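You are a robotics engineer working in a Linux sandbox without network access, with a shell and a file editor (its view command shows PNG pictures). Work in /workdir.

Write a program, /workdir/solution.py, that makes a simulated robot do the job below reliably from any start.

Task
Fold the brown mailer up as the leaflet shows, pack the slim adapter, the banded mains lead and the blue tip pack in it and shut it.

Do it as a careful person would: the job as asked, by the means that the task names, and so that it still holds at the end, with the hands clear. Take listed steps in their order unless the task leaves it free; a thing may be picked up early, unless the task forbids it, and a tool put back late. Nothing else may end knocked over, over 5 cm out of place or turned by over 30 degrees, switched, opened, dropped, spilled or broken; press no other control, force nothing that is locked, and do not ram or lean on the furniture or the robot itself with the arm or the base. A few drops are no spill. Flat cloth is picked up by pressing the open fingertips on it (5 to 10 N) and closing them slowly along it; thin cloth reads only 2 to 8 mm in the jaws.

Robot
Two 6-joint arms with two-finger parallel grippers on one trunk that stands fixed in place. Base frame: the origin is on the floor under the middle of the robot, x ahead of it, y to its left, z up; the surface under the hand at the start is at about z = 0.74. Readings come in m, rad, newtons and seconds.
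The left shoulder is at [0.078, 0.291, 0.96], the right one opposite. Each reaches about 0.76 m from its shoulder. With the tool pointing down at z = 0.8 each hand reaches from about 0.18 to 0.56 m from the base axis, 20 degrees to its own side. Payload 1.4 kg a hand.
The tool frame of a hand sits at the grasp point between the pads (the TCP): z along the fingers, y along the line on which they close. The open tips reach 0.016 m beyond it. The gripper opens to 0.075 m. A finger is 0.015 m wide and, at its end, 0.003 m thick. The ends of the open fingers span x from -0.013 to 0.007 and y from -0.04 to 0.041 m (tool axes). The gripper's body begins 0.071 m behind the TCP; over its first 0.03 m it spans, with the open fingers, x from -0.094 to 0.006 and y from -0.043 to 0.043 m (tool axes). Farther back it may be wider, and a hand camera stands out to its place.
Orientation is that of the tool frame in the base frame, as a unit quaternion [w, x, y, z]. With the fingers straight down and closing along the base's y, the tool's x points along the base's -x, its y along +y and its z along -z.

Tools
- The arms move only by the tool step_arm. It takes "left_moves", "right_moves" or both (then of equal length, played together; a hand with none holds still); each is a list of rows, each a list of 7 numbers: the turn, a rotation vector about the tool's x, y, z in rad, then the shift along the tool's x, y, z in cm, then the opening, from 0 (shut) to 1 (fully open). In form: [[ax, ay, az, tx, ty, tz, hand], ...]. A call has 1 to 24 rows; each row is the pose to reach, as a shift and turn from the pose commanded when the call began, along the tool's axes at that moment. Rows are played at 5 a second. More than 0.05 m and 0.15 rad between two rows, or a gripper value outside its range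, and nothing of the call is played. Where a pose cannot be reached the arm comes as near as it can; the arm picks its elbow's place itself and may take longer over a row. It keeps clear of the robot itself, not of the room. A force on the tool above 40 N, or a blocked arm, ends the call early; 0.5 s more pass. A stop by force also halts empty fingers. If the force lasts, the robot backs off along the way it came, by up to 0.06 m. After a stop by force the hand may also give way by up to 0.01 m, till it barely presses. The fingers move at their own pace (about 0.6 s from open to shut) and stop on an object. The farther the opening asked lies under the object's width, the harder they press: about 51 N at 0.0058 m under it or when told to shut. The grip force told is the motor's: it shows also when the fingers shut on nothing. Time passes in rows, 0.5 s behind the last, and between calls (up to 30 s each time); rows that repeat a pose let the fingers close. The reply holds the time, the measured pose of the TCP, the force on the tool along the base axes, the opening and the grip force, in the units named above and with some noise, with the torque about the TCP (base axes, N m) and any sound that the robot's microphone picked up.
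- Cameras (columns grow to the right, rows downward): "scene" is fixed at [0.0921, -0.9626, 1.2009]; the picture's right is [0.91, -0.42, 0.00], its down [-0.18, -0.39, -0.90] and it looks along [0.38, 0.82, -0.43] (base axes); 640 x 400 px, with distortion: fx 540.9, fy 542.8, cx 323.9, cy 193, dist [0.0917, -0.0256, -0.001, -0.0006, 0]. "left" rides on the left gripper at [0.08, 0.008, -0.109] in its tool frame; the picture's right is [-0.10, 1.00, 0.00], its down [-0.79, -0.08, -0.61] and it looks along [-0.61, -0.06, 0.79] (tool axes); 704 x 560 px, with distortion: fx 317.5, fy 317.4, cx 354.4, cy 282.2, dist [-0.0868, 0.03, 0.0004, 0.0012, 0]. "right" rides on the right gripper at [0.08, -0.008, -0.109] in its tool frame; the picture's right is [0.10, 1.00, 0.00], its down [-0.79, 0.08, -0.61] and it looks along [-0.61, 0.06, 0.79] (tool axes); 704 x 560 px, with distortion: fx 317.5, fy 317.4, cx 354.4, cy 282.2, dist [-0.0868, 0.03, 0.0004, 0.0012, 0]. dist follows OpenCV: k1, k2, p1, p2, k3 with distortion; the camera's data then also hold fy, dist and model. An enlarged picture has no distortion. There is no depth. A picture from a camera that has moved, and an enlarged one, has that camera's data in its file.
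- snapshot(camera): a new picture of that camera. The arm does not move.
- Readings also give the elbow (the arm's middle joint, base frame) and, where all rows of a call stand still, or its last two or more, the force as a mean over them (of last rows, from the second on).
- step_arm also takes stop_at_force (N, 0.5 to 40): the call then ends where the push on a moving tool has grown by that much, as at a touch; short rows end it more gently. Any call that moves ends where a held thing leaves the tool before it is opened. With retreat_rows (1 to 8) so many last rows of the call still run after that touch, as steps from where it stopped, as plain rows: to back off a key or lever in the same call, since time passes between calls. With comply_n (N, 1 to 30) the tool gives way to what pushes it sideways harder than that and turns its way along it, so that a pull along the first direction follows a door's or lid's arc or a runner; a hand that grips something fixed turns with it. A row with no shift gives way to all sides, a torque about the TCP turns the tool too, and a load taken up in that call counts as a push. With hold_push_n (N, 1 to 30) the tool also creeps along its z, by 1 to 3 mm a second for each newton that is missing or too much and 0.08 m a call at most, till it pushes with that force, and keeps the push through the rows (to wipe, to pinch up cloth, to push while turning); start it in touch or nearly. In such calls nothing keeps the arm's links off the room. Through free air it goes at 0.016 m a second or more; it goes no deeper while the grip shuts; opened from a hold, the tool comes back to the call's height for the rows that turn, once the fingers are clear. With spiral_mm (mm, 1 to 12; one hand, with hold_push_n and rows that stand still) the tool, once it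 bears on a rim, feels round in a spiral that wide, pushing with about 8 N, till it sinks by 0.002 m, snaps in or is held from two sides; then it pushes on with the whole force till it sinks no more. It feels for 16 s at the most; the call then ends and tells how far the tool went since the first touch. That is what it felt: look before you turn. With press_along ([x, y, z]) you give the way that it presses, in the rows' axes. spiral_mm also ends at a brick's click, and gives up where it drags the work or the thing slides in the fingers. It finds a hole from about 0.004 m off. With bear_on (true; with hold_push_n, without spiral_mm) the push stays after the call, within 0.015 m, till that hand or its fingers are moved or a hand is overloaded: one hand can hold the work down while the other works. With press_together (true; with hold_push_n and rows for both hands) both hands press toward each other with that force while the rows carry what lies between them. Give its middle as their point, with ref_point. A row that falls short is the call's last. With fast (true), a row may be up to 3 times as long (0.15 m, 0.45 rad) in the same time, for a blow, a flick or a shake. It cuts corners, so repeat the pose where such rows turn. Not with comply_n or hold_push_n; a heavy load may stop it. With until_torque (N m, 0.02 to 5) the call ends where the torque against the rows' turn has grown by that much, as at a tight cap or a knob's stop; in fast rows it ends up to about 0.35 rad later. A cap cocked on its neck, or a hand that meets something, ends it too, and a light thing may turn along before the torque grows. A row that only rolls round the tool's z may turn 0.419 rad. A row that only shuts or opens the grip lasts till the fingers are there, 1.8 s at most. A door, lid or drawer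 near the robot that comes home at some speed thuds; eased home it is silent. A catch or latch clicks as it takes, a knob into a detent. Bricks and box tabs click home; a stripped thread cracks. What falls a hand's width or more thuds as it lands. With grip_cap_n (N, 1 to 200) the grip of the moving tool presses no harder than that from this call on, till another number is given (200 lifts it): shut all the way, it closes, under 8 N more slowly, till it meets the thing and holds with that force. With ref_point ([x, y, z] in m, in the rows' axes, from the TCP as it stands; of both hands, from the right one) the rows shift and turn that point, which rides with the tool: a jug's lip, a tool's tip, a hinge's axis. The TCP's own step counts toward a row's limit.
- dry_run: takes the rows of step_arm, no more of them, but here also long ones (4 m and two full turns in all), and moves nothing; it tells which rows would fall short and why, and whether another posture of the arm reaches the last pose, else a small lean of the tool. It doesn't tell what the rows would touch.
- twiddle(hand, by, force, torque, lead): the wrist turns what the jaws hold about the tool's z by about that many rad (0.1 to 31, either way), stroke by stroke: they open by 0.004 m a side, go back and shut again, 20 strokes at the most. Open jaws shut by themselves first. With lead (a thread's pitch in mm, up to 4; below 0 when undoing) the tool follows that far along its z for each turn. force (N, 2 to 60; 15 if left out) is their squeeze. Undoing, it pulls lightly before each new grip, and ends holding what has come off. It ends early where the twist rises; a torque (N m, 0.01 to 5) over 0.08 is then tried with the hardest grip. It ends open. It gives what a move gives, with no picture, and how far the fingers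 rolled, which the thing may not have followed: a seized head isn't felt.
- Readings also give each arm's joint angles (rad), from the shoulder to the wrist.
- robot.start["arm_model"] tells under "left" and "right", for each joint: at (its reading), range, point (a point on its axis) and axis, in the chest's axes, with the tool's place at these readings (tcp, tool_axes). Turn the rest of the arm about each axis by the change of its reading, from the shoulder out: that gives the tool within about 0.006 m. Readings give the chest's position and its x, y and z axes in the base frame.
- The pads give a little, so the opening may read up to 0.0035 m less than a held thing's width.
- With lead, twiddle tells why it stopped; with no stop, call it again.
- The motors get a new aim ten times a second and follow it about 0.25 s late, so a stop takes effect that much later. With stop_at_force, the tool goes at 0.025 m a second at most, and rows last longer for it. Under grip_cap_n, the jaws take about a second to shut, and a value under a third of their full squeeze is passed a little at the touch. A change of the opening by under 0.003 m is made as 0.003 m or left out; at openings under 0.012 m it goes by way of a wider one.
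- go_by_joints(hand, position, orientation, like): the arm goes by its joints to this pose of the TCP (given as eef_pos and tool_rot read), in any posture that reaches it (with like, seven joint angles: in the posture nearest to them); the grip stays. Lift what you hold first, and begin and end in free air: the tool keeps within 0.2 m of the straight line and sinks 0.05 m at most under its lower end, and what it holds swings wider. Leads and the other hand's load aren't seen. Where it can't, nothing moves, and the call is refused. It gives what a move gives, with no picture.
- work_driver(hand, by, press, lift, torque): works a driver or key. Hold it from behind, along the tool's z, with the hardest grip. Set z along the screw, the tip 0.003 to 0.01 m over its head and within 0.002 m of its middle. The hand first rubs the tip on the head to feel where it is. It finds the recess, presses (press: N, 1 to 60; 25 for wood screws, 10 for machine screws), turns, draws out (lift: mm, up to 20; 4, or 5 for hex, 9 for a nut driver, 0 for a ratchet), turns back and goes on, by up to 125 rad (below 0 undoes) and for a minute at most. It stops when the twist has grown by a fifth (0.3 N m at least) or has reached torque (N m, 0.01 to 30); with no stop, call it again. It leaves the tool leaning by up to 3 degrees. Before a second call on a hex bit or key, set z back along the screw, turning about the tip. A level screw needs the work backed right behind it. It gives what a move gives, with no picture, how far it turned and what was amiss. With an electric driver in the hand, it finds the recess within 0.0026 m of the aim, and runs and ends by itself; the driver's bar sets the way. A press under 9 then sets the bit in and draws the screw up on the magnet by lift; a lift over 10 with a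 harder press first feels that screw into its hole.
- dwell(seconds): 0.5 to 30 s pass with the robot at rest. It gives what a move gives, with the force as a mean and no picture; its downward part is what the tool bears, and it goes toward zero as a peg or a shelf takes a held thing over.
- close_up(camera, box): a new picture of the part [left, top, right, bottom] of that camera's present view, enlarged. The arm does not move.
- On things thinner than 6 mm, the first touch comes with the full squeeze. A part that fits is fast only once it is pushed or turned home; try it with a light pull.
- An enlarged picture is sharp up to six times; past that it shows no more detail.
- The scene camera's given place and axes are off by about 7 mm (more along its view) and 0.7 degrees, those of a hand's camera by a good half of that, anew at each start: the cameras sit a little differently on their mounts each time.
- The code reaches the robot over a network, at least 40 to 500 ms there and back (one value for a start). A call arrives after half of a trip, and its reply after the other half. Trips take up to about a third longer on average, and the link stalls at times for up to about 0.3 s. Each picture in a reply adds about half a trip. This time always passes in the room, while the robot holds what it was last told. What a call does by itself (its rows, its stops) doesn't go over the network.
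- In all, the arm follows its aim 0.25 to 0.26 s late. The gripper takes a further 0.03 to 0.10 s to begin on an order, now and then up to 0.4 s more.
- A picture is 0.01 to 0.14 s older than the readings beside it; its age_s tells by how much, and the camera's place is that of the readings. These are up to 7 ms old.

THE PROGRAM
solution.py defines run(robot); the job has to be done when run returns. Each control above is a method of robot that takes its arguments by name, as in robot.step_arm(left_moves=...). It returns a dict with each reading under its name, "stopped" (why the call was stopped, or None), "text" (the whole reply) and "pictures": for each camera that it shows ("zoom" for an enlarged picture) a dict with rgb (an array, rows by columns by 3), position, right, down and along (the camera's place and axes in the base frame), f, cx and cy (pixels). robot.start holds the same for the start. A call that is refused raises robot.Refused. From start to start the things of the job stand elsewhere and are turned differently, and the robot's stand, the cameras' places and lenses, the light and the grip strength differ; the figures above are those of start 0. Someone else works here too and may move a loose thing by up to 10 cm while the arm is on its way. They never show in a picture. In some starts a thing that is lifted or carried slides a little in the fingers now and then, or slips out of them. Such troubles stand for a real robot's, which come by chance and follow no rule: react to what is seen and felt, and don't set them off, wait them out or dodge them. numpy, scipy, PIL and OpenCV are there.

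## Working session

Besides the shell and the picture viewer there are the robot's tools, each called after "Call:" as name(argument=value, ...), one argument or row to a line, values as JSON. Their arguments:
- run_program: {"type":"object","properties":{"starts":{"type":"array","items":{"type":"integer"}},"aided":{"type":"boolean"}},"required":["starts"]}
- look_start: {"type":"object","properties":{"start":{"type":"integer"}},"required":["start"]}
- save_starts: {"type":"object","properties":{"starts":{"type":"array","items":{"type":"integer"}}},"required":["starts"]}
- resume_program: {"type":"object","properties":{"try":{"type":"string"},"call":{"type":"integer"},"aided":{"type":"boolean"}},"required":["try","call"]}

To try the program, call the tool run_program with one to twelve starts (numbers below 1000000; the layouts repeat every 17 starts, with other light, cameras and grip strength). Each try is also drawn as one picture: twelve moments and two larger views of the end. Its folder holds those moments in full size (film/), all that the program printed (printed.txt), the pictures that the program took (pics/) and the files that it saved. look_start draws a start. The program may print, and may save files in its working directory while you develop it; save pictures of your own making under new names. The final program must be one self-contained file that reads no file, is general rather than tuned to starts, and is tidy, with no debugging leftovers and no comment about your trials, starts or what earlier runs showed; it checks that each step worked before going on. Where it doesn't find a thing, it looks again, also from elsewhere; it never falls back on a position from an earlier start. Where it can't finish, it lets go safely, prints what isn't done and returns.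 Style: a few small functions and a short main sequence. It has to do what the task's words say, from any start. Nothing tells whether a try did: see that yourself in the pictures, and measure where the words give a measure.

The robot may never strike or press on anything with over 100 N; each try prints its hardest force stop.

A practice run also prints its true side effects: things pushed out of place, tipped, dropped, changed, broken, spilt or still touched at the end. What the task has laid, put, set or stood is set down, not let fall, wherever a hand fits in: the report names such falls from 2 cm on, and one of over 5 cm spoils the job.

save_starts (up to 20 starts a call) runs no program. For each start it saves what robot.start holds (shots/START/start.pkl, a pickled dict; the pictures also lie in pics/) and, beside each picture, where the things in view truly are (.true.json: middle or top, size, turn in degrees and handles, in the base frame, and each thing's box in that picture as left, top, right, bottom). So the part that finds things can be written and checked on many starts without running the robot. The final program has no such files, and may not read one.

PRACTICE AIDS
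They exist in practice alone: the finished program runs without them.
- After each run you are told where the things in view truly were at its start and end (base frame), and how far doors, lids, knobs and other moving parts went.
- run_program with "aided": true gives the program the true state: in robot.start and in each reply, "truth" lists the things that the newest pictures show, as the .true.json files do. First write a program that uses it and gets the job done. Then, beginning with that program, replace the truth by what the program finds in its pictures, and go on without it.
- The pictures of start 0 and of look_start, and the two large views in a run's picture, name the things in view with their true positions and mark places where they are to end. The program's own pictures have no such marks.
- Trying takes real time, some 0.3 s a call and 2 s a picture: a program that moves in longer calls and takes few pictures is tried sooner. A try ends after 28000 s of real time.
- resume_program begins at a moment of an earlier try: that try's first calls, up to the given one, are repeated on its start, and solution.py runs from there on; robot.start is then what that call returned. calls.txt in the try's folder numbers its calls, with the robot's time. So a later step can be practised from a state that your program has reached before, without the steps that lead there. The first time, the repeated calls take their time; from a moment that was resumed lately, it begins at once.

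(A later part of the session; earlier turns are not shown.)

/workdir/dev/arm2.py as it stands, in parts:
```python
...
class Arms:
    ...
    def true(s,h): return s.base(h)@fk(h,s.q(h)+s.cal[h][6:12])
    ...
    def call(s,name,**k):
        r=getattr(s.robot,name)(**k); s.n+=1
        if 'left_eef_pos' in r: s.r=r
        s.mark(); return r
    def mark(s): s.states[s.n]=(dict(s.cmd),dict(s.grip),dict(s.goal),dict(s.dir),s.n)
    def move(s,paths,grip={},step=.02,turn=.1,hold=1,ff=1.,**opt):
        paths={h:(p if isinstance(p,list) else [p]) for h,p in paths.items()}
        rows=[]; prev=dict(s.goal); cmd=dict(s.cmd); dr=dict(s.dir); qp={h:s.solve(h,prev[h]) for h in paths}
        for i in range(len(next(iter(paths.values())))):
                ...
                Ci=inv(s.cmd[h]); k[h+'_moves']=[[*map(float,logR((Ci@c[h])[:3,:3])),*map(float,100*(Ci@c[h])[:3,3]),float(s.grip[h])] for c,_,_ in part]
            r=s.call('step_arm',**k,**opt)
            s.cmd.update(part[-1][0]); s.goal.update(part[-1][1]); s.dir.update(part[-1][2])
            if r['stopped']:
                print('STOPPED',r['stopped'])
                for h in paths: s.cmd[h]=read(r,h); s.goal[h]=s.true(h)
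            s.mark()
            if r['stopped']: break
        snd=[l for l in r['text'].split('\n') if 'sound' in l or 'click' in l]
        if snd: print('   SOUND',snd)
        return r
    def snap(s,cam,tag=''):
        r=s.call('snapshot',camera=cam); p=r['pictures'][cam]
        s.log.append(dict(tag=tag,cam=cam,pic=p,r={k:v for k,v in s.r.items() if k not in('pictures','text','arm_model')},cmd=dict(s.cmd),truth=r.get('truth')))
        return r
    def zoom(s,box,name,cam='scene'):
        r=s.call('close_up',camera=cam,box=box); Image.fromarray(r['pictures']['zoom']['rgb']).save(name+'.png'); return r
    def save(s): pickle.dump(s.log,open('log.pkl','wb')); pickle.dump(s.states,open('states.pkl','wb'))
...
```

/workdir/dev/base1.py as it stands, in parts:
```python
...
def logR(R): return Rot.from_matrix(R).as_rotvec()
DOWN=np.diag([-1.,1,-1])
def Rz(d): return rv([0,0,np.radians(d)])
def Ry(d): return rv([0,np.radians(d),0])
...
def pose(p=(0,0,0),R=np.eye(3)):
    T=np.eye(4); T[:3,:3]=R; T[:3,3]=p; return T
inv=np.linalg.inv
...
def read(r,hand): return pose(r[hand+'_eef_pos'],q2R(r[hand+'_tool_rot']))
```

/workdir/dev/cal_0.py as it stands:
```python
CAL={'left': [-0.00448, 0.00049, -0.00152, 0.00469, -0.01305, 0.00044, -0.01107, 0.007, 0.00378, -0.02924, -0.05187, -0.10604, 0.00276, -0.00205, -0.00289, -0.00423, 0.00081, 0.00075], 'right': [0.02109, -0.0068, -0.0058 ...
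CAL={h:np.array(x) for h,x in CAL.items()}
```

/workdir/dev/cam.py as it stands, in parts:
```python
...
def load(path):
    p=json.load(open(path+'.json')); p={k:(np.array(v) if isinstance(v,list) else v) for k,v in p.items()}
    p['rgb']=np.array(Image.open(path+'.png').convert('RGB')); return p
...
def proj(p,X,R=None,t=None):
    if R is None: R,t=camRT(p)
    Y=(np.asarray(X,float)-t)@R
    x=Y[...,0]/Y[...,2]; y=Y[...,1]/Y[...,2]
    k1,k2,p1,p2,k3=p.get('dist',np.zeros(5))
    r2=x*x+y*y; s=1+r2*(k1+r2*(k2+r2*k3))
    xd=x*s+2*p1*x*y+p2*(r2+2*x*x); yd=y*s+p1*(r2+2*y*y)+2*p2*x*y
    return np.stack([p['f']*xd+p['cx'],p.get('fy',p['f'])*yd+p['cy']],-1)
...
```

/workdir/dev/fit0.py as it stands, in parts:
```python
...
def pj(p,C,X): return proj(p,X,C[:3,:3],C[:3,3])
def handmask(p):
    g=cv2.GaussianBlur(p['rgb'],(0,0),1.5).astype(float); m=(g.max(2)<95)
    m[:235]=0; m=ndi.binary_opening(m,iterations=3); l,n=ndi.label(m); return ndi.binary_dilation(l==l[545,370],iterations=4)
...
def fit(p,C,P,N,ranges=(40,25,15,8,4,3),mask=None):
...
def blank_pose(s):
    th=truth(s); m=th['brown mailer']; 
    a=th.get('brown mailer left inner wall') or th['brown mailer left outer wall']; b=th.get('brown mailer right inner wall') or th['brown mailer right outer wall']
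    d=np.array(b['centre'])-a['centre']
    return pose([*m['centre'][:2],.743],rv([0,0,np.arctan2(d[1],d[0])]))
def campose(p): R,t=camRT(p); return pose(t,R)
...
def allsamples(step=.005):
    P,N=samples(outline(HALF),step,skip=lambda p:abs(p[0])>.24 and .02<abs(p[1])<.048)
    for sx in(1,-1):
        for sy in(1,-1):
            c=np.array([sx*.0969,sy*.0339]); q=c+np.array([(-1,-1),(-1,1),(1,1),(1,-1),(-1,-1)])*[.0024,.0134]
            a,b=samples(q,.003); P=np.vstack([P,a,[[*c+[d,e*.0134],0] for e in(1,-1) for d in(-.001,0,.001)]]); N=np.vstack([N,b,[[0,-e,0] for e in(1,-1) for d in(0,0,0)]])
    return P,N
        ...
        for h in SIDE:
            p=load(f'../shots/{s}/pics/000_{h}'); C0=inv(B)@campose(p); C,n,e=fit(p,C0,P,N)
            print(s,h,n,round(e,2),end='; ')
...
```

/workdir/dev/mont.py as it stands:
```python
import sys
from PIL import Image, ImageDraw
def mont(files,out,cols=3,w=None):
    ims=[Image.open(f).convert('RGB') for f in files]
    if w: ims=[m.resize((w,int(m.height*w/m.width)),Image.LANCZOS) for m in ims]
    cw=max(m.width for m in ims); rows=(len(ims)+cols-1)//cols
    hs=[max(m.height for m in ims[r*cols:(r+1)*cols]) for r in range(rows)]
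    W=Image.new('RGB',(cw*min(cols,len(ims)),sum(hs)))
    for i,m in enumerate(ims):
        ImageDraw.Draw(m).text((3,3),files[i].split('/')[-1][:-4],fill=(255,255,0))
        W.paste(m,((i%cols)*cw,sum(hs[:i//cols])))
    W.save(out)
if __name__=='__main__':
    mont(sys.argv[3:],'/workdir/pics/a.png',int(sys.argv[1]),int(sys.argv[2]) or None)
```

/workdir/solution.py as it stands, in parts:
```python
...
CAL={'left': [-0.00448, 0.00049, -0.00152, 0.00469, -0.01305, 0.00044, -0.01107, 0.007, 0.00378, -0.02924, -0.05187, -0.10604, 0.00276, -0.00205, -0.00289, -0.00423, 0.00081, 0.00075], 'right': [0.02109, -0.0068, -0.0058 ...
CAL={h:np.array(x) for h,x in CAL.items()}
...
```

```bash
cd /workdir/dev; python3 - <<'EOF'
from fit0 import *
ims=[]
for n,ax,rng,res in [('side0',0,((-.11,.1),(-.14,.03)),.0003),('front1',1,((-.08,.08),(-.14,.03)),.0003),('side0t',0,((-.04,.02),(-.03,.025)),.0001),('front0t',1,((-.025,.025),(-.03,.025)),.0001),('front1t',1,((.015,.065),(-.03,.025)),.0001)]:
    T,p=pickle.load(open(f'../runs/005_start0/{n}.pkl','rb'))
    a,z=np.meshgrid(np.arange(*rng[0],res),np.arange(*rng[1],res)); X=np.zeros(a.shape+(3,)); X[...,ax]=a; X[...,2]=z
    uv=proj(p,X@T[:3,:3].T+T[:3,3]).astype(np.float32); im=cv2.remap(p['rgb'],uv[...,0],uv[...,1],cv2.INTER_CUBIC)
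    im=(255*(im/255.)**.6).astype(np.uint8)
    st=10 if res>.0002 else 5
    for u in range(-150,150,st):
        for v in range(-150,50,st):
            c=(int((u/1000-rng[0][0])/res),int((v/1000-rng[1][0])/res)); cv2.circle(im,c,2 if u==v==0 else 1,(255,0,0) if u==0 or v==0 else (0,255,255),-1)
    ims.append(im)
W=np.zeros((1130,1620,3),np.uint8); x=0
for m in ims[:2]: W[:m.shape[0],x:x+m.shape[1]]=m; x+=m.shape[1]+5
x=0
for m in ims[2:]: W[575:575+m.shape[0],x:x+m.shape[1]]=m; x+=m.shape[1]+5
Image.fromarray(W).save('../pics/a.png')
EOF
```

```text
(no output)
```

View /workdir/pics/a.png

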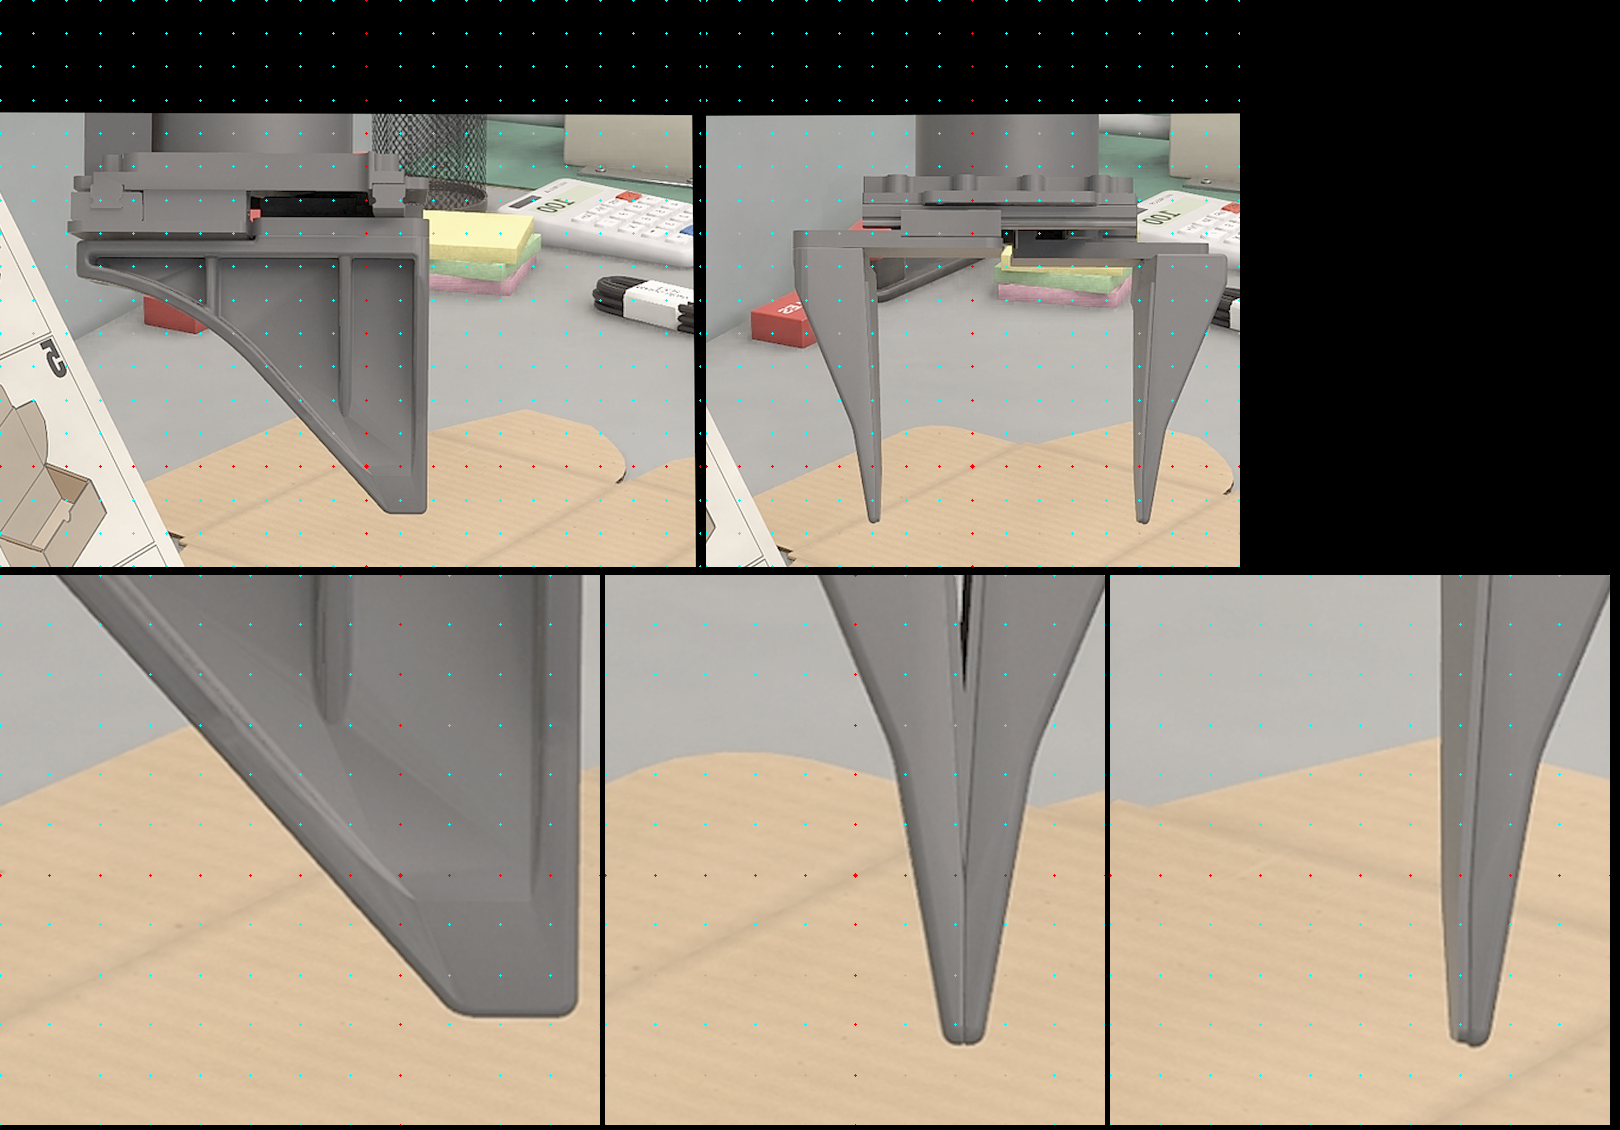

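```bash
cd /workdir; cat > dev/exp.py <<'EOF'
B=pose([.366,-.027,.740],Rz(-78))
def ori(az,lean=0,toward=0):
    """camera side at azimuth az; tool points `lean` degrees from straight down toward azimuth `toward`"""
    return Rz(toward)@Ry(-lean)@Rz(az-toward)@np.diag([1.,-1,-1])
def tip(x,y,z,R,off=(0,0,.014)):
    return B@pose(np.array([x,y,z])/1000-R@off,R)
SH={'brown mailer ':'','right ':'R','left ':'L','front ':'F','back ':'B','outer wall':'out','inner wall':'in','wall top':'top',' ':''}
def state(A,r=None):
    r=r or A.r; out=[]
    for t in r.get('truth',[]):
        n=t['name']
        if n=='brown mailer':
            c=inv(B)@[*t['centre'],1]; out.insert(0,f"box {c[0]*1000:.0f},{c[1]*1000:.0f},{c[2]*1000:.0f} y{t['yaw']:.0f} t{t['tilt']}")
        elif 'now' in t and abs(t['now'])>.4:
            for a,b in SH.items(): n=n.replace(a,b)
            out.append(f"{n} {t['now']:.0f}")
    return ' | '.join(out)
def tippos(A,h,off=(0,0,.014)): return (1000*(inv(B)@A.true(h)@[*off,1])[:3]).round(1)
def rep(A,tag,*hs): print(A.n,tag,*[f"{h[0]}{tippos(A,h)} F{(B[:3,:3].T@A.r[h+'_contact_force']).round(0)}" for h in hs],'::',state(A))
def look(A,name,w=110,at=(0,0,30)):
    p=A.robot.start['pictures']['scene'] if 'scene' in A.robot.start.get('pictures',{}) else SCENE
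    d=(B@[*np.array(at)/1000,1])[:3]-p['position']; u=p['cx']+p['f']*(d@p['right'])/(d@p['along']); v=p['cy']+p['f']*(d@p['down'])/(d@p['along'])
    r=A.zoom([max(0,int(u-w)),max(0,int(v-w/1.6)),int(u+w),int(v+w/1.6)],f'z{A.n:03d}_{name}'); print('   look',name,state(A,r))
SCENE={'position':np.array([0.0921,-0.9626,1.2009]),'right':np.array([0.9055,-0.4243,0.]),'down':np.array([-0.1833,-0.3911,-0.9019]),'along':np.array([0.3827,0.8167,-0.4319]),'f':540.9,'cx':323.9,'cy':193.0}
EOF
cat > dev/mk.sh <<'EOF'
#!/bin/bash
cd /workdir; cat dev/base1.py dev/arm2.py dev/cal_0.py dev/exp.py - > solution.py
EOF
chmod +x dev/mk.sh; dev/mk.sh <<'EOF'
def run(robot):
    A=Arms(robot,CAL)
    try: main(A)
    finally: A.save()
def main(A):
    RL=ori(-135); RR=ori(0,15,90)
    A.move({'left':tip(-140,0,60,RL),'right':tip(60,-150,60,RR)},grip={'left':.8,'right':0})
    A.move({'left':[tip(-140,0,10,RL),tip(-140,0,-25,RL)],'right':[tip(60,-146,20,RR),tip(60,-146,-4,RR)]},step=.01); rep(A,'down','left','right')
    look(A,'down',60,(60,-130,10))
    for y in [-138,-132,-126,-120]:
        A.move({'right':tip(60,y,-3,RR)},step=.004); rep(A,'push','right')
    look(A,'push',60,(60,-130,10))
    def arc(a,r,z0=1): return tip(60,-64-r*np.cos(np.radians(a)),z0+r*np.sin(np.radians(a)),RR)
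    for a in [5,10,15,20,30]:
        A.move({'right':arc(a,58)},step=.004); rep(A,f'arc{a}','right')
    look(A,'arc',60,(60,-130,10))
    A.move({'right':tip(60,-150,30,RR)}); rep(A,'off','right')
    A.call('dwell',seconds=3); rep(A,'wait','right')
    look(A,'off')
EOF
```

```text
(no output)
```

Call:
run_program(
  starts=[0],
  aided=true,
)

```text
start 0: the program ran to its end; ended at 30 s after 17 calls; force stops 0; side effects: sample box left side is still touched; sample box left roll is still touched; picture: runs/006_start0/film.png
truly, at the start (base frame, m): brown mailer middle [0.366, -0.027, 0.741], turned -78.0 degrees; slim adapter middle [0.411, 0.278, 0.753], turned -7.0 degrees; brown mailer inside top [0.37, -0.026, 0.743], turned -78.0 degrees; banded mains lead middle [0.544, 0.354, 0.749], turned -165.0 degrees; blue tip pack middle [0.369, -0.336, 0.749], turned -59.0 degrees; brown mailer right front ear middle [0.299, -0.173, 0.741], turned to -0.0 degrees (shut 90.0, open 0.0); brown mailer right outer wall middle [0.395, -0.161, 0.741], turned to 0.0 degrees (shut 90.0, open 0.0); brown mailer front wall middle [0.27, -0.047, 0.741], turned to 0.0 degrees (shut 90.0, open 0.0); brown mailer left inner wall middle [0.321, 0.18, 0.741], turned to 0.0 degrees (shut 90.0, open 0.0); brown mailer left wall top middle [0.328, 0.144, 0.741], turned to 0.0 degrees (shut 90.0, open 0.0); brown mailer right wall top middle [0.403, -0.197, 0.741], turned to 0.0 degrees (shut 90.0, open 0.0); brown mailer left outer wall middle [0.336, 0.108, 0.741], turned to 0.0 degrees (shut 90.0, open 0.0); brown mailer left front ear middle [0.244, 0.079, 0.741], turned to -0.0 degrees (shut 90.0, open 0.0); brown mailer right inner wall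 middle [0.411, -0.233, 0.741], turned to 0.0 degrees (shut 90.0, open 0.0); brown mailer right back ear middle [0.488, -0.132, 0.741], turned to 0.0 degrees (shut 90.0, open 0.0); brown mailer left back ear middle [0.433, 0.12, 0.741], turned to 0.0 degrees (shut 90.0, open 0.0)
truly, at the end (base frame, m): brown mailer middle [0.366, -0.027, 0.741], turned -78.0 degrees; slim adapter middle [0.411, 0.278, 0.753], turned -7.0 degrees; brown mailer inside top [0.37, -0.026, 0.743], turned -78.0 degrees; banded mains lead middle [0.544, 0.354, 0.749], turned -165.0 degrees; blue tip pack middle [0.369, -0.336, 0.749], turned -59.0 degrees; brown mailer left outer wall middle [0.336, 0.108, 0.741], turned to -0.0 degrees (shut 90.0, open 0.0); brown mailer left wall top middle [0.328, 0.144, 0.741], turned to 0.3 degrees (shut 90.0, open 0.0); brown mailer left inner wall middle [0.321, 0.18, 0.742], turned to -0.0 degrees (shut 90.0, open 0.0); brown mailer left front ear middle [0.244, 0.079, 0.741], turned to 0.0 degrees (shut 90.0, open 0.0); brown mailer left back ear middle [0.433, 0.12, 0.741], turned to 0.0 degrees (shut 90.0, open 0.0); brown mailer front wall middle [0.27, -0.047, 0.741], turned to 0.0 degrees (shut 90.0, open 0.0); brown mailer right front ear middle [0.299, -0.173, 0.742], turned to -0.0 degrees (shut 90.0, open 0.0); brown mailer back wall middle [0.462, -0.006, 0.741], turned to 0.0 degrees (shut 90.0, open 0.0); brown mailer right outer wall middle [0.395, -0.161, 0.741], turned to -0.0 degrees (shut 90.0, open 0.0); brown mailer left lid wing middle [0.531, 0.13, 0.741], turned to 0.0 degrees (shut 90.0, open 0.0); brown mailer right wall top middle [0.403, -0.197, 0.741], turned to -0.0 degrees (shut 90.0, open 0.0)
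truly, parts that move: brown mailer right front ear turns from 90 (shut) to 0 (open) degrees: -0 at the start, -0 to -0 on the way, -0 at the end; brown mailer right outer wall turns from 90 (shut) to 0 (open) degrees: 0 at the start, 0 to 0 on the way, -0 at the end; brown mailer front wall turns from 90 (shut) to 0 (open) degrees: 0 at the start, 0 to 0 on the way, 0 at the end; brown mailer left inner wall turns from 90 (shut) to 0 (open) degrees: 0 at the start, 0 to 0 on the way, -0 at the end; brown mailer left wall top turns from 90 (shut) to 0 (open) degrees: 0 at the start, 0 to 0.3 on the way, 0.3 at the end; brown mailer right wall top turns from 90 (shut) to 0 (open) degrees: 0 at the start, 0 to 0 on the way, -0 at the end; brown mailer left outer wall turns from 90 (shut) to 0 (open) degrees: 0 at the start, 0 to 0 on the way, -0 at the end; brown mailer left front ear turns from 90 (shut) to 0 (open) degrees: -0 at the start, -0 to -0 on the way, 0 at the end
2 down l[-145.9   -4.6    2.9] F[-1. -1.  4.] r[  56.8 -137.2   40.3] F[-0. -1.  1.] :: box 0,0,2 y-78 t0
   look down box 0,0,2 y-78 t0
4 push r[  54.9 -127.2   41.1] F[ 3. -2.  1.] :: box 0,0,2 y-78 t0
5 push r[  56.7 -121.7   41.2] F[ 2. -2.  1.] :: box 0,0,2 y-78 t0
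6 push r[  57.8 -116.1   41.3] F[ 3. -3.  1.] :: box 0,0,2 y-78 t0
7 push r[  58.1 -109.6   41. ] F[ 1. -3.  1.] :: box 0,0,2 y-78 t0
   look push box 0,0,2 y-78 t0
9 arc5 r[  55.  -106.5   54.5] F[ 0.  0. -3.] :: box 0,0,1 y-78 t0
10 arc10 r[  55.2 -105.8   59.6] F[ 0.  0. -4.] :: box 0,0,1 y-78 t0
11 arc15 r[  55.8 -105.5   64.4] F[-0.  0. -3.] :: box 0,0,1 y-78 t0
12 arc20 r[  56.4 -103.1   70.6] F[-0. -1. -3.] :: box 0,0,1 y-78 t0
13 arc30 r[ 59.1 -99.7  78.3] F[ 0. -1. -3.] :: box 0,0,1 y-78 t0
   look arc box 0,0,1 y-78 t0
15 off r[  53.  -137.3   80.4] F[-2.  3. -1.] :: box 0,0,1 y-78 t0
16 wait r[  53.4 -137.8   80.1] F[-2.  3. -1.] :: box 0,0,1 y-78 t0
   look off box 0,0,1 y-78 t0
```

```bash
cd /workdir; ls runs/006_start0/ runs/006_start0/film; python3 dev/mont.py 3 0 runs/006_start0/z*down.png runs/006_start0/z*off.png runs/006_start0/film/05*.png
```

```text
runs/006_start0/:
calls.txt
film
film.png
log.pkl
pics
printed.txt
solution.py
states.pkl
z002_down.png
z007_push.png
z013_arc.png
z016_off.png

runs/006_start0/film:
00_0s.png
01_7s.png
02_7s.png
03_12s.png
04_12s.png
05_18s.png
06_18s.png
07_23s.png
08_23s.png
09_29s.png
10_29s.png
11_30s.png
```

View /workdir/runs/006_start0/film.png

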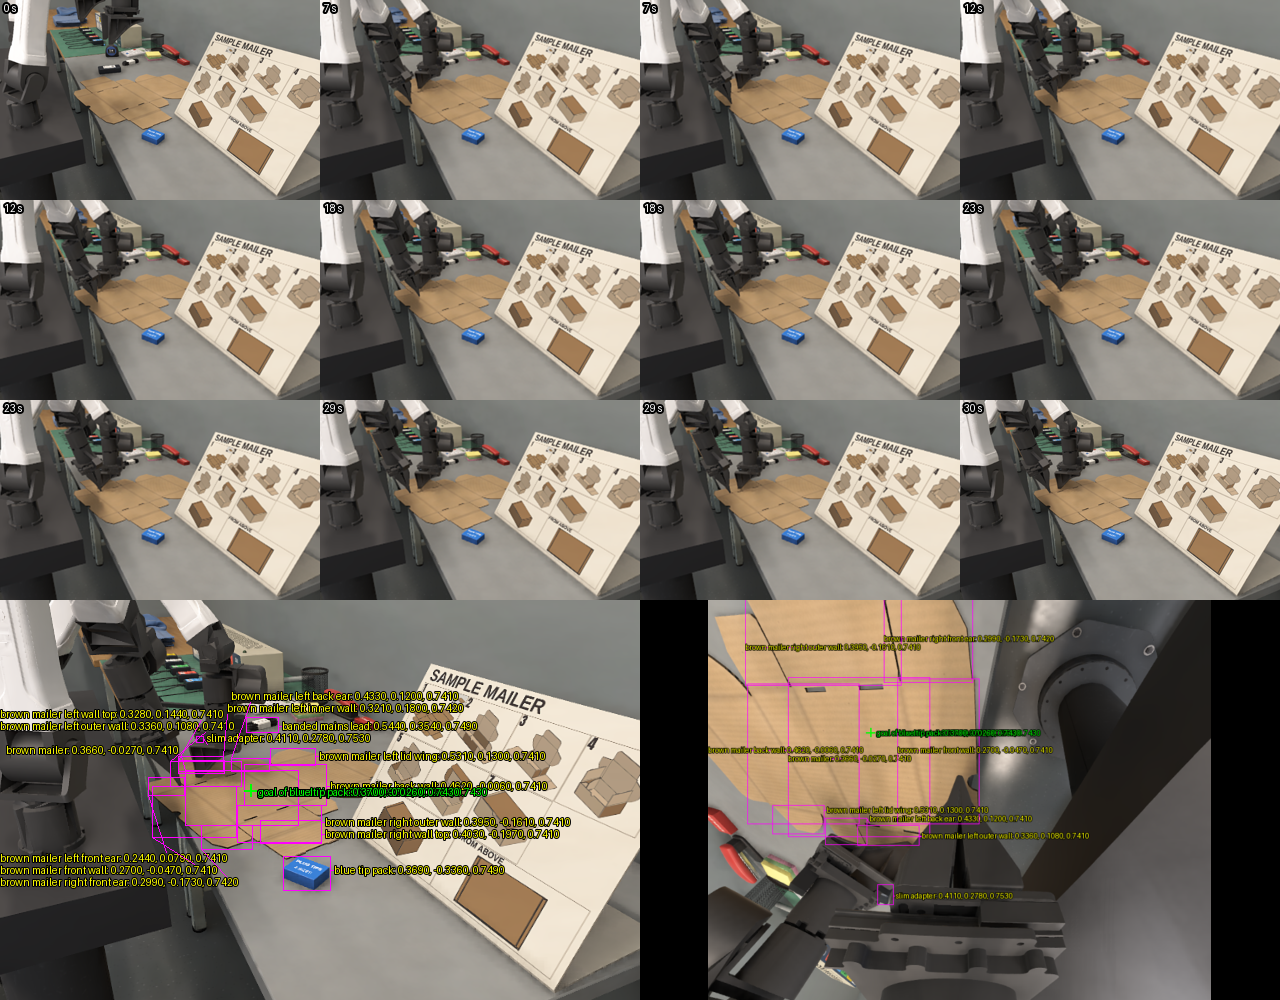

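```bash
cd /workdir; python3 - <<'EOF'
s=open('dev/arm2.py').read()
s=s.replace("""        snd=[l for l in r['text'].split('\\n') if 'sound' in l or 'click' in l]
        if snd: print('   SOUND',snd)
""","")
s=s.replace("""        if 'left_eef_pos' in r: s.r=r
""","""        if 'left_eef_pos' in r:
            s.r=r
            ex=[l for l in r['text'].split('\\n') if not any(w in l[:32] for w in ('eef_pos','tool_rot','contact_force','mean force','ft_torque','gripper_','joint angles','_elbow','chest ','joints allow')) and not l.startswith('t: ')]
            if ex: print('   NOTE',s.n,ex)
""")
s=s.replace("    def snap(","""    def dry(s,paths):
        k={}
        for h,P in paths.items():
            Ci=inv(s.cmd[h]); k[h+'_moves']=[[*map(float,logR((Ci@c)[:3,:3])),*map(float,100*(Ci@c)[:3,3]),float(s.grip[h])] for c in P]
        return s.call('dry_run',**k)['text']
    def snap(""")
open('dev/arm2.py','w').write(s)
EOF
dev/mk.sh <<'EOF'
def run(robot):
    A=Arms(robot,CAL)
    try: main(A)
    finally: A.save()
def main(A):
    global B
    B=pose([0,0,.74],Rz(-90))
    A.move({'left':pose([.3,.36,1.0],DOWN),'right':tip(50,350,60,ori(0))},grip={'left':0,'right':0})
    for az,lean in [(0,0),(0,15),(0,30),(-90,0),(-90,20),(-45,0)]:
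        R=ori(az,lean,90)
        print(az,lean,A.dry({'right':[tip(50,350,10,R)]+[tip(50,340-10*i,10,R) for i in range(23)]})[:230])
    A.move({'left':tip(-50,350,30,ori(-90)),'right':tip(250,350,60,ori(-90))})
    for az,lean in [(-90,0),(0,0),(-90,30),(0,30)]:
        R=ori(az,lean,180)
        print(az,lean,A.dry({'right':[tip(250,350,30,R)]+[tip(170-10*i,350,30,R) for i in range(23)]})[:230])
    A.move({'right':tip(0,350,30,ori(-90))},step=.01); rep(A,'near','left','right')
    look(A,'near',80,(0,350,100))
EOF
```

```text
(no output)
```

Call:
run_program(
  starts=[0],
  aided=true,
)

```text
start 0: the program ran to its end; ended at 19 s after 15 calls; force stops 0; side effects: none; picture: runs/007_start0/film.png
truly, at the start (base frame, m): brown mailer middle [0.366, -0.027, 0.741], turned -78.0 degrees; slim adapter middle [0.411, 0.278, 0.753], turned -7.0 degrees; brown mailer inside top [0.37, -0.026, 0.743], turned -78.0 degrees; banded mains lead middle [0.544, 0.354, 0.749], turned -165.0 degrees; blue tip pack middle [0.369, -0.336, 0.749], turned -59.0 degrees; brown mailer right front ear middle [0.299, -0.173, 0.741], turned to -0.0 degrees (shut 90.0, open 0.0); brown mailer right outer wall middle [0.395, -0.161, 0.741], turned to 0.0 degrees (shut 90.0, open 0.0); brown mailer front wall middle [0.27, -0.047, 0.741], turned to 0.0 degrees (shut 90.0, open 0.0); brown mailer left inner wall middle [0.321, 0.18, 0.741], turned to 0.0 degrees (shut 90.0, open 0.0); brown mailer left wall top middle [0.328, 0.144, 0.741], turned to 0.0 degrees (shut 90.0, open 0.0); brown mailer right wall top middle [0.403, -0.197, 0.741], turned to 0.0 degrees (shut 90.0, open 0.0); brown mailer left outer wall middle [0.336, 0.108, 0.741],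 turned to 0.0 degrees (shut 90.0, open 0.0); brown mailer left front ear middle [0.244, 0.079, 0.741], turned to -0.0 degrees (shut 90.0, open 0.0); brown mailer right inner wall middle [0.411, -0.233, 0.741], turned to 0.0 degrees (shut 90.0, open 0.0); brown mailer right back ear middle [0.488, -0.132, 0.741], turned to 0.0 degrees (shut 90.0, open 0.0); brown mailer left back ear middle [0.433, 0.12, 0.741], turned to 0.0 degrees (shut 90.0, open 0.0)
truly, at the end (base frame, m): brown mailer middle [0.366, -0.027, 0.741], turned -78.0 degrees; slim adapter middle [0.411, 0.278, 0.753], turned -7.0 degrees; brown mailer inside top [0.37, -0.026, 0.743], turned -78.0 degrees; banded mains lead middle [0.544, 0.354, 0.749], turned -165.0 degrees; blue tip pack middle [0.369, -0.336, 0.749], turned -59.0 degrees; brown mailer left outer wall middle [0.336, 0.108, 0.741], turned to 0.0 degrees (shut 90.0, open 0.0); brown mailer right outer wall middle [0.395, -0.161, 0.741], turned to 0.0 degrees (shut 90.0, open 0.0); brown mailer right front ear middle [0.299, -0.173, 0.741], turned to -0.0 degrees (shut 90.0, open 0.0); brown mailer left wall top middle [0.328, 0.144, 0.741], turned to 0.0 degrees (shut 90.0, open 0.0); brown mailer right wall top middle [0.403, -0.197, 0.741], turned to 0.0 degrees (shut 90.0, open 0.0); brown mailer left back ear middle [0.433, 0.12, 0.741], turned to 0.0 degrees (shut 90.0, open 0.0); brown mailer left front ear middle [0.244, 0.079, 0.741], turned to -0.0 degrees (shut 90.0, open 0.0); brown mailer front wall middle [0.27, -0.047, 0.741], turned to 0.0 degrees (shut 90.0, open 0.0); brown mailer back wall middle [0.462, -0.006, 0.741], turned to -0.0 degrees (shut 90.0, open 0.0); brown mailer left inner wall middle [0.321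, 0.18, 0.741], turned to 0.0 degrees (shut 90.0, open 0.0); brown mailer right inner wall middle [0.411, -0.233, 0.741], turned to 0.0 degrees (shut 90.0, open 0.0)
truly, parts that move: brown mailer right front ear turns from 90 (shut) to 0 (open) degrees: -0 at the start, -0 to -0 on the way, -0 at the end; brown mailer right outer wall turns from 90 (shut) to 0 (open) degrees: 0 at the start, 0 to 0 on the way, 0 at the end; brown mailer front wall turns from 90 (shut) to 0 (open) degrees: 0 at the start, 0 to 0 on the way, 0 at the end; brown mailer left inner wall turns from 90 (shut) to 0 (open) degrees: 0 at the start, 0 to 0 on the way, 0 at the end; brown mailer left wall top turns from 90 (shut) to 0 (open) degrees: 0 at the start, 0 to 0 on the way, 0 at the end; brown mailer right wall top turns from 90 (shut) to 0 (open) degrees: 0 at the start, 0 to 0 on the way, 0 at the end; brown mailer left outer wall turns from 90 (shut) to 0 (open) degrees: 0 at the start, 0 to 0 on the way, 0 at the end; brown mailer left front ear turns from 90 (shut) to 0 (open) degrees: -0 at the start, -0 to -0 on the way, -0 at the end
y; short by 0.007 m and 0.0 rad; no clear posture reaches the last pose from here)
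0 15 right hand would fall short: row 14, 15, 16, 17, 18, 19, 20, 21, 22, 23, 24 (row 14: the arm would meet the robot's body; short by 0.012 m and 0.0 rad; no clear posture reaches the last pose from here)
0 30 right hand would fall short: row 11, 12, 13, 14, 15, 16, 17, 18, 19, 20, 21, 22, 23, 24 (row 11: the arm would meet the robot's body; short by 0.009 m and 0.0 rad; no clear posture reaches the last pose from here)
-90 0 right hand would fall short: row 20, 21, 22, 23, 24 (row 20: the arm would meet the robot's body; short by 0.012 m and 0.0 rad; no clear posture reaches the last pose from here)
-90 20 right hand would fall short: row 6, 7, 8, 9, 10, 11, 12, 13, 14, 15, 16, 17, 18, 19, 20, 21, 22, 23, 24 (row 6: the arm would meet the robot's body; short by 0.007 m and 0.0 rad; no clear posture reaches the last pose from here)
-45 0 right hand would fall short: row 17, 18, 19, 20, 21, 22, 23, 24 (row 17: the arm would meet the robot's body; short by 0.005 m and 0.0 rad; no clear posture reaches the last pose from here)
-90 0 right hand would fall short: row 9, 10, 11, 12, 13, 14, 15, 16, 17, 18, 19, 20, 21, 22, 23, 24 (row 9: the arm would meet the other arm; short by 0.009 m and 0.0 rad; no clear posture reaches the last pose from here)
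0 0 right hand would fall short: row 7, 8, 9, 10, 11, 12, 13, 14, 15, 16, 17, 18, 19, 20, 21, 22, 23, 24 (row 7: the arm would meet the other arm; short by 0.008 m and 0.0 rad; no clear posture reaches the last pose from here; it does
-90 30 right hand would fall short: row 18, 19, 20, 21, 22, 23, 24 (row 18: the arm would meet the other arm; short by 0.01 m and 0.0 rad; no clear posture reaches the last pose from here; it does with the tool turned by [0.524, 0.0, 0.0
0 30 right hand would fall short: row 17, 18, 19, 20, 21, 22, 23, 24 (row 17: the arm would meet the other arm; short by 0.013 m and 0.0 rad; no clear posture reaches the last pose from here; it does with the tool turned by [-0.367, -0
   NOTE 13 ['right hand out of reach, approached as far as the arm can: row 14 (row 14: the arm would meet the other arm; short by 0.004 m and 0.0 rad)']
   NOTE 14 ['right hand out of reach, approached as far as the arm can: row 1 (row 1: the arm would meet the other arm; short by 0.01 m and 0.0 rad)']
14 near l[-46.7 351.5  30.5] F[-4. -4.  1.] r[117.7 349.   44. ] F[ 3. -3.  0.] :: box 27,366,1 y-78 t0
   look near box 27,366,1 y-78 t0
```

```bash
cd /workdir/dev; cat > tops.py <<'EOF'
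from fit0 import *
P,N=allsamples()
ims=[]
res=.003
X,Y=np.meshgrid(np.arange(.65,-.65,-res),np.arange(1.0,0.05,-res)); W=np.stack([Y,X,0*X+.742],-1)
for s in range(17):
    B=blank_pose(s); im=np.zeros(X.shape+(3,),np.uint8)
    for h in ['scene','left','right']:
        p=load(f'../shots/{s}/pics/000_{h}'); C=campose(p); m=np.ones(p['rgb'].shape[:2],np.uint8)
        if h!='scene':
            C=B@fit(p,inv(B)@C,P,N)[0]; m=(~handmask(p)).astype(np.uint8); m[380:]=0
        uv=pj(p,C,W).astype(np.float32); Yc=(W-C[:3,3])@C[:3,:3]
        a=cv2.remap(p['rgb'],uv[...,0],uv[...,1],cv2.INTER_LINEAR); k=(cv2.remap(m,uv[...,0],uv[...,1],cv2.INTER_NEAREST)>0)&(np.hypot(Yc[...,0],Yc[...,1])<1.7*Yc[...,2])
        if h=='left': k&=(X>0)|(im.sum(2)==0)
        if h=='right': k&=(X<=0)|(im.sum(2)==0)
        im[k]=a[k]
    for x in np.arange(.1,1,.1):
        for y in np.arange(-.6,.61,.1): cv2.circle(im,(int((.65-y)/res),int((1-x)/res)),2 if abs(x-.4)<.01 and abs(y)<.01 else 1,(255,0,0),-1)
    cv2.putText(im,str(s),(5,20),0,.7,(255,255,0),2); ims.append(im)
ims+=[0*im]*3
Image.fromarray(np.vstack([np.hstack(ims[i*4:i*4+4]) for i in range(5)])).save('../pics/a.png')
EOF
python3 tops.py
```

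```text
(no output)
```

View /workdir/pics/a.png

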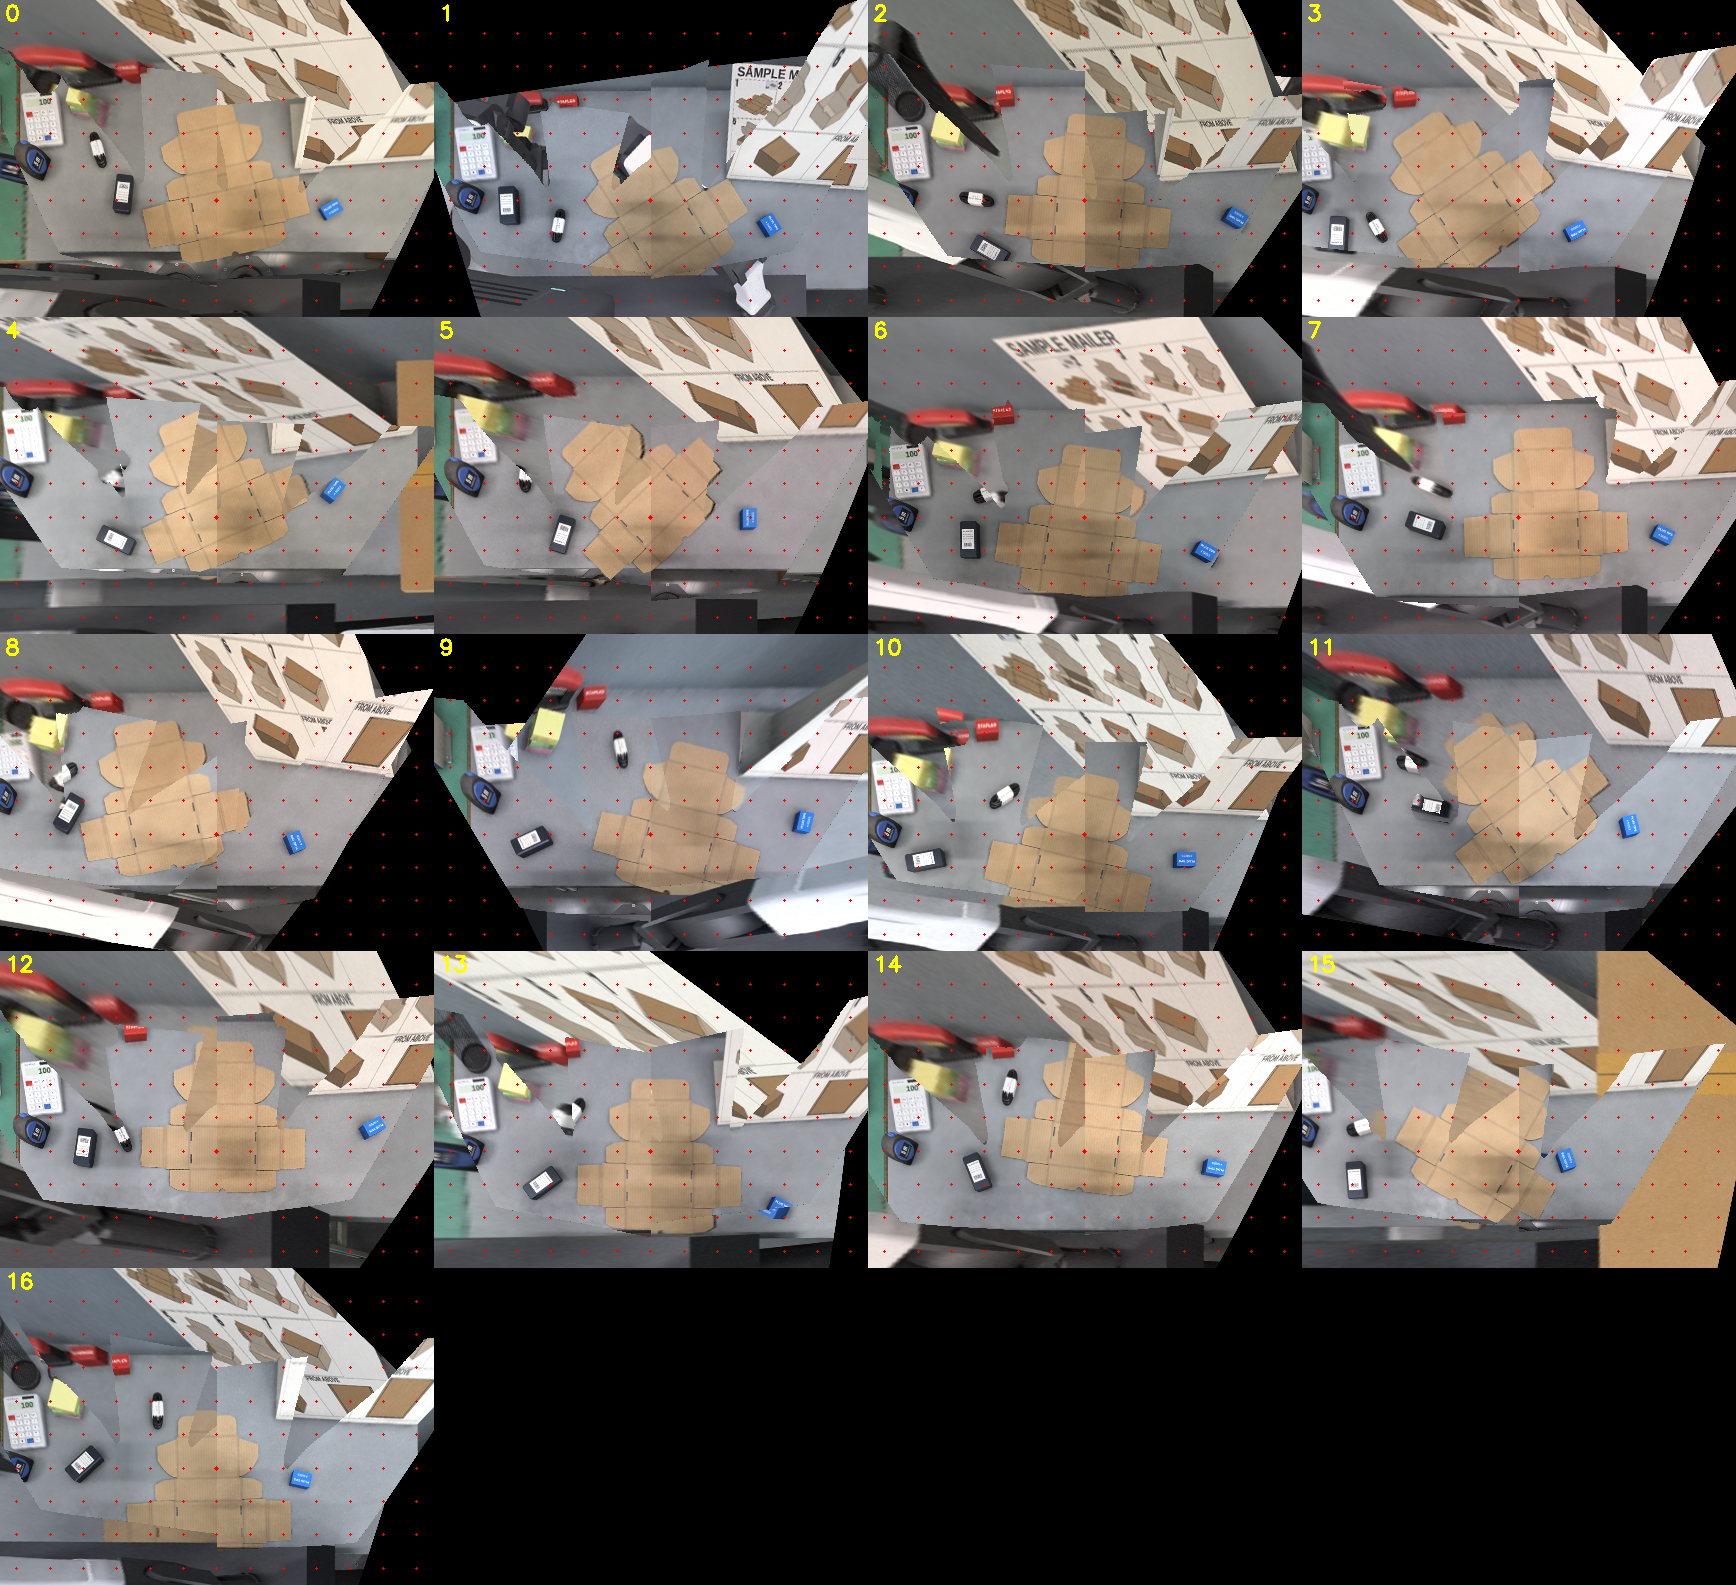

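```bash
cd /workdir; head -3 runs/007_start0/printed.txt | cut -c1-200; dev/mk.sh <<'EOF'
def run(robot):
    A=Arms(robot,CAL)
    try: main(A)
    finally: A.save()
def main(A):
    RL=ori(-90,10,0); RR=ori(0,0,90)
    A.move({'left':tip(-140,20,60,RL),'right':tip(70,-144,60,RR)},grip={'left':.8,'right':0})
    A.move({'left':[tip(-140,20,10,RL),tip(-140,20,-25,RL)],'right':[tip(70,-142,20,RR),tip(70,-142,-4,RR)]},step=.01); rep(A,'down','left','right')
    look(A,'down',60,(60,-130,10))
    for y in [-136,-130,-124,-118]:
        A.move({'right':tip(70,y,-3,RR)},step=.004); rep(A,'push','right')
    look(A,'push',60,(60,-130,10))
    def arc(a,r,z0=0): return tip(70,-64-r*np.cos(np.radians(a)),z0+68*np.sin(np.radians(a)),RR)
    for a in [5,10,15,20,30]:
        A.move({'right':arc(a,56)},step=.004); rep(A,f'arc{a}','right')
    look(A,'arc',60,(60,-130,10))
    A.move({'right':tip(70,-145,30,RR)}); rep(A,'off','right')
    A.call('dwell',seconds=3); rep(A,'wait','right')
    look(A,'off')
EOF
```

```text
0 0 right hand would fall short: row 16, 17, 18, 19, 20, 21, 22, 23, 24 (row 16: the arm would meet the robot's body; short by 0.007 m and 0.0 rad; no clear posture reaches the last pose from here)
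0 15 right hand would fall short: row 14, 15, 16, 17, 18, 19, 20, 21, 22, 23, 24 (row 14: the arm would meet the robot's body; short by 0.012 m and 0.0 rad; no clear posture reaches the last pose from
0 30 right hand would fall short: row 11, 12, 13, 14, 15, 16, 17, 18, 19, 20, 21, 22, 23, 24 (row 11: the arm would meet the robot's body; short by 0.009 m and 0.0 rad; no clear posture reaches the la
```

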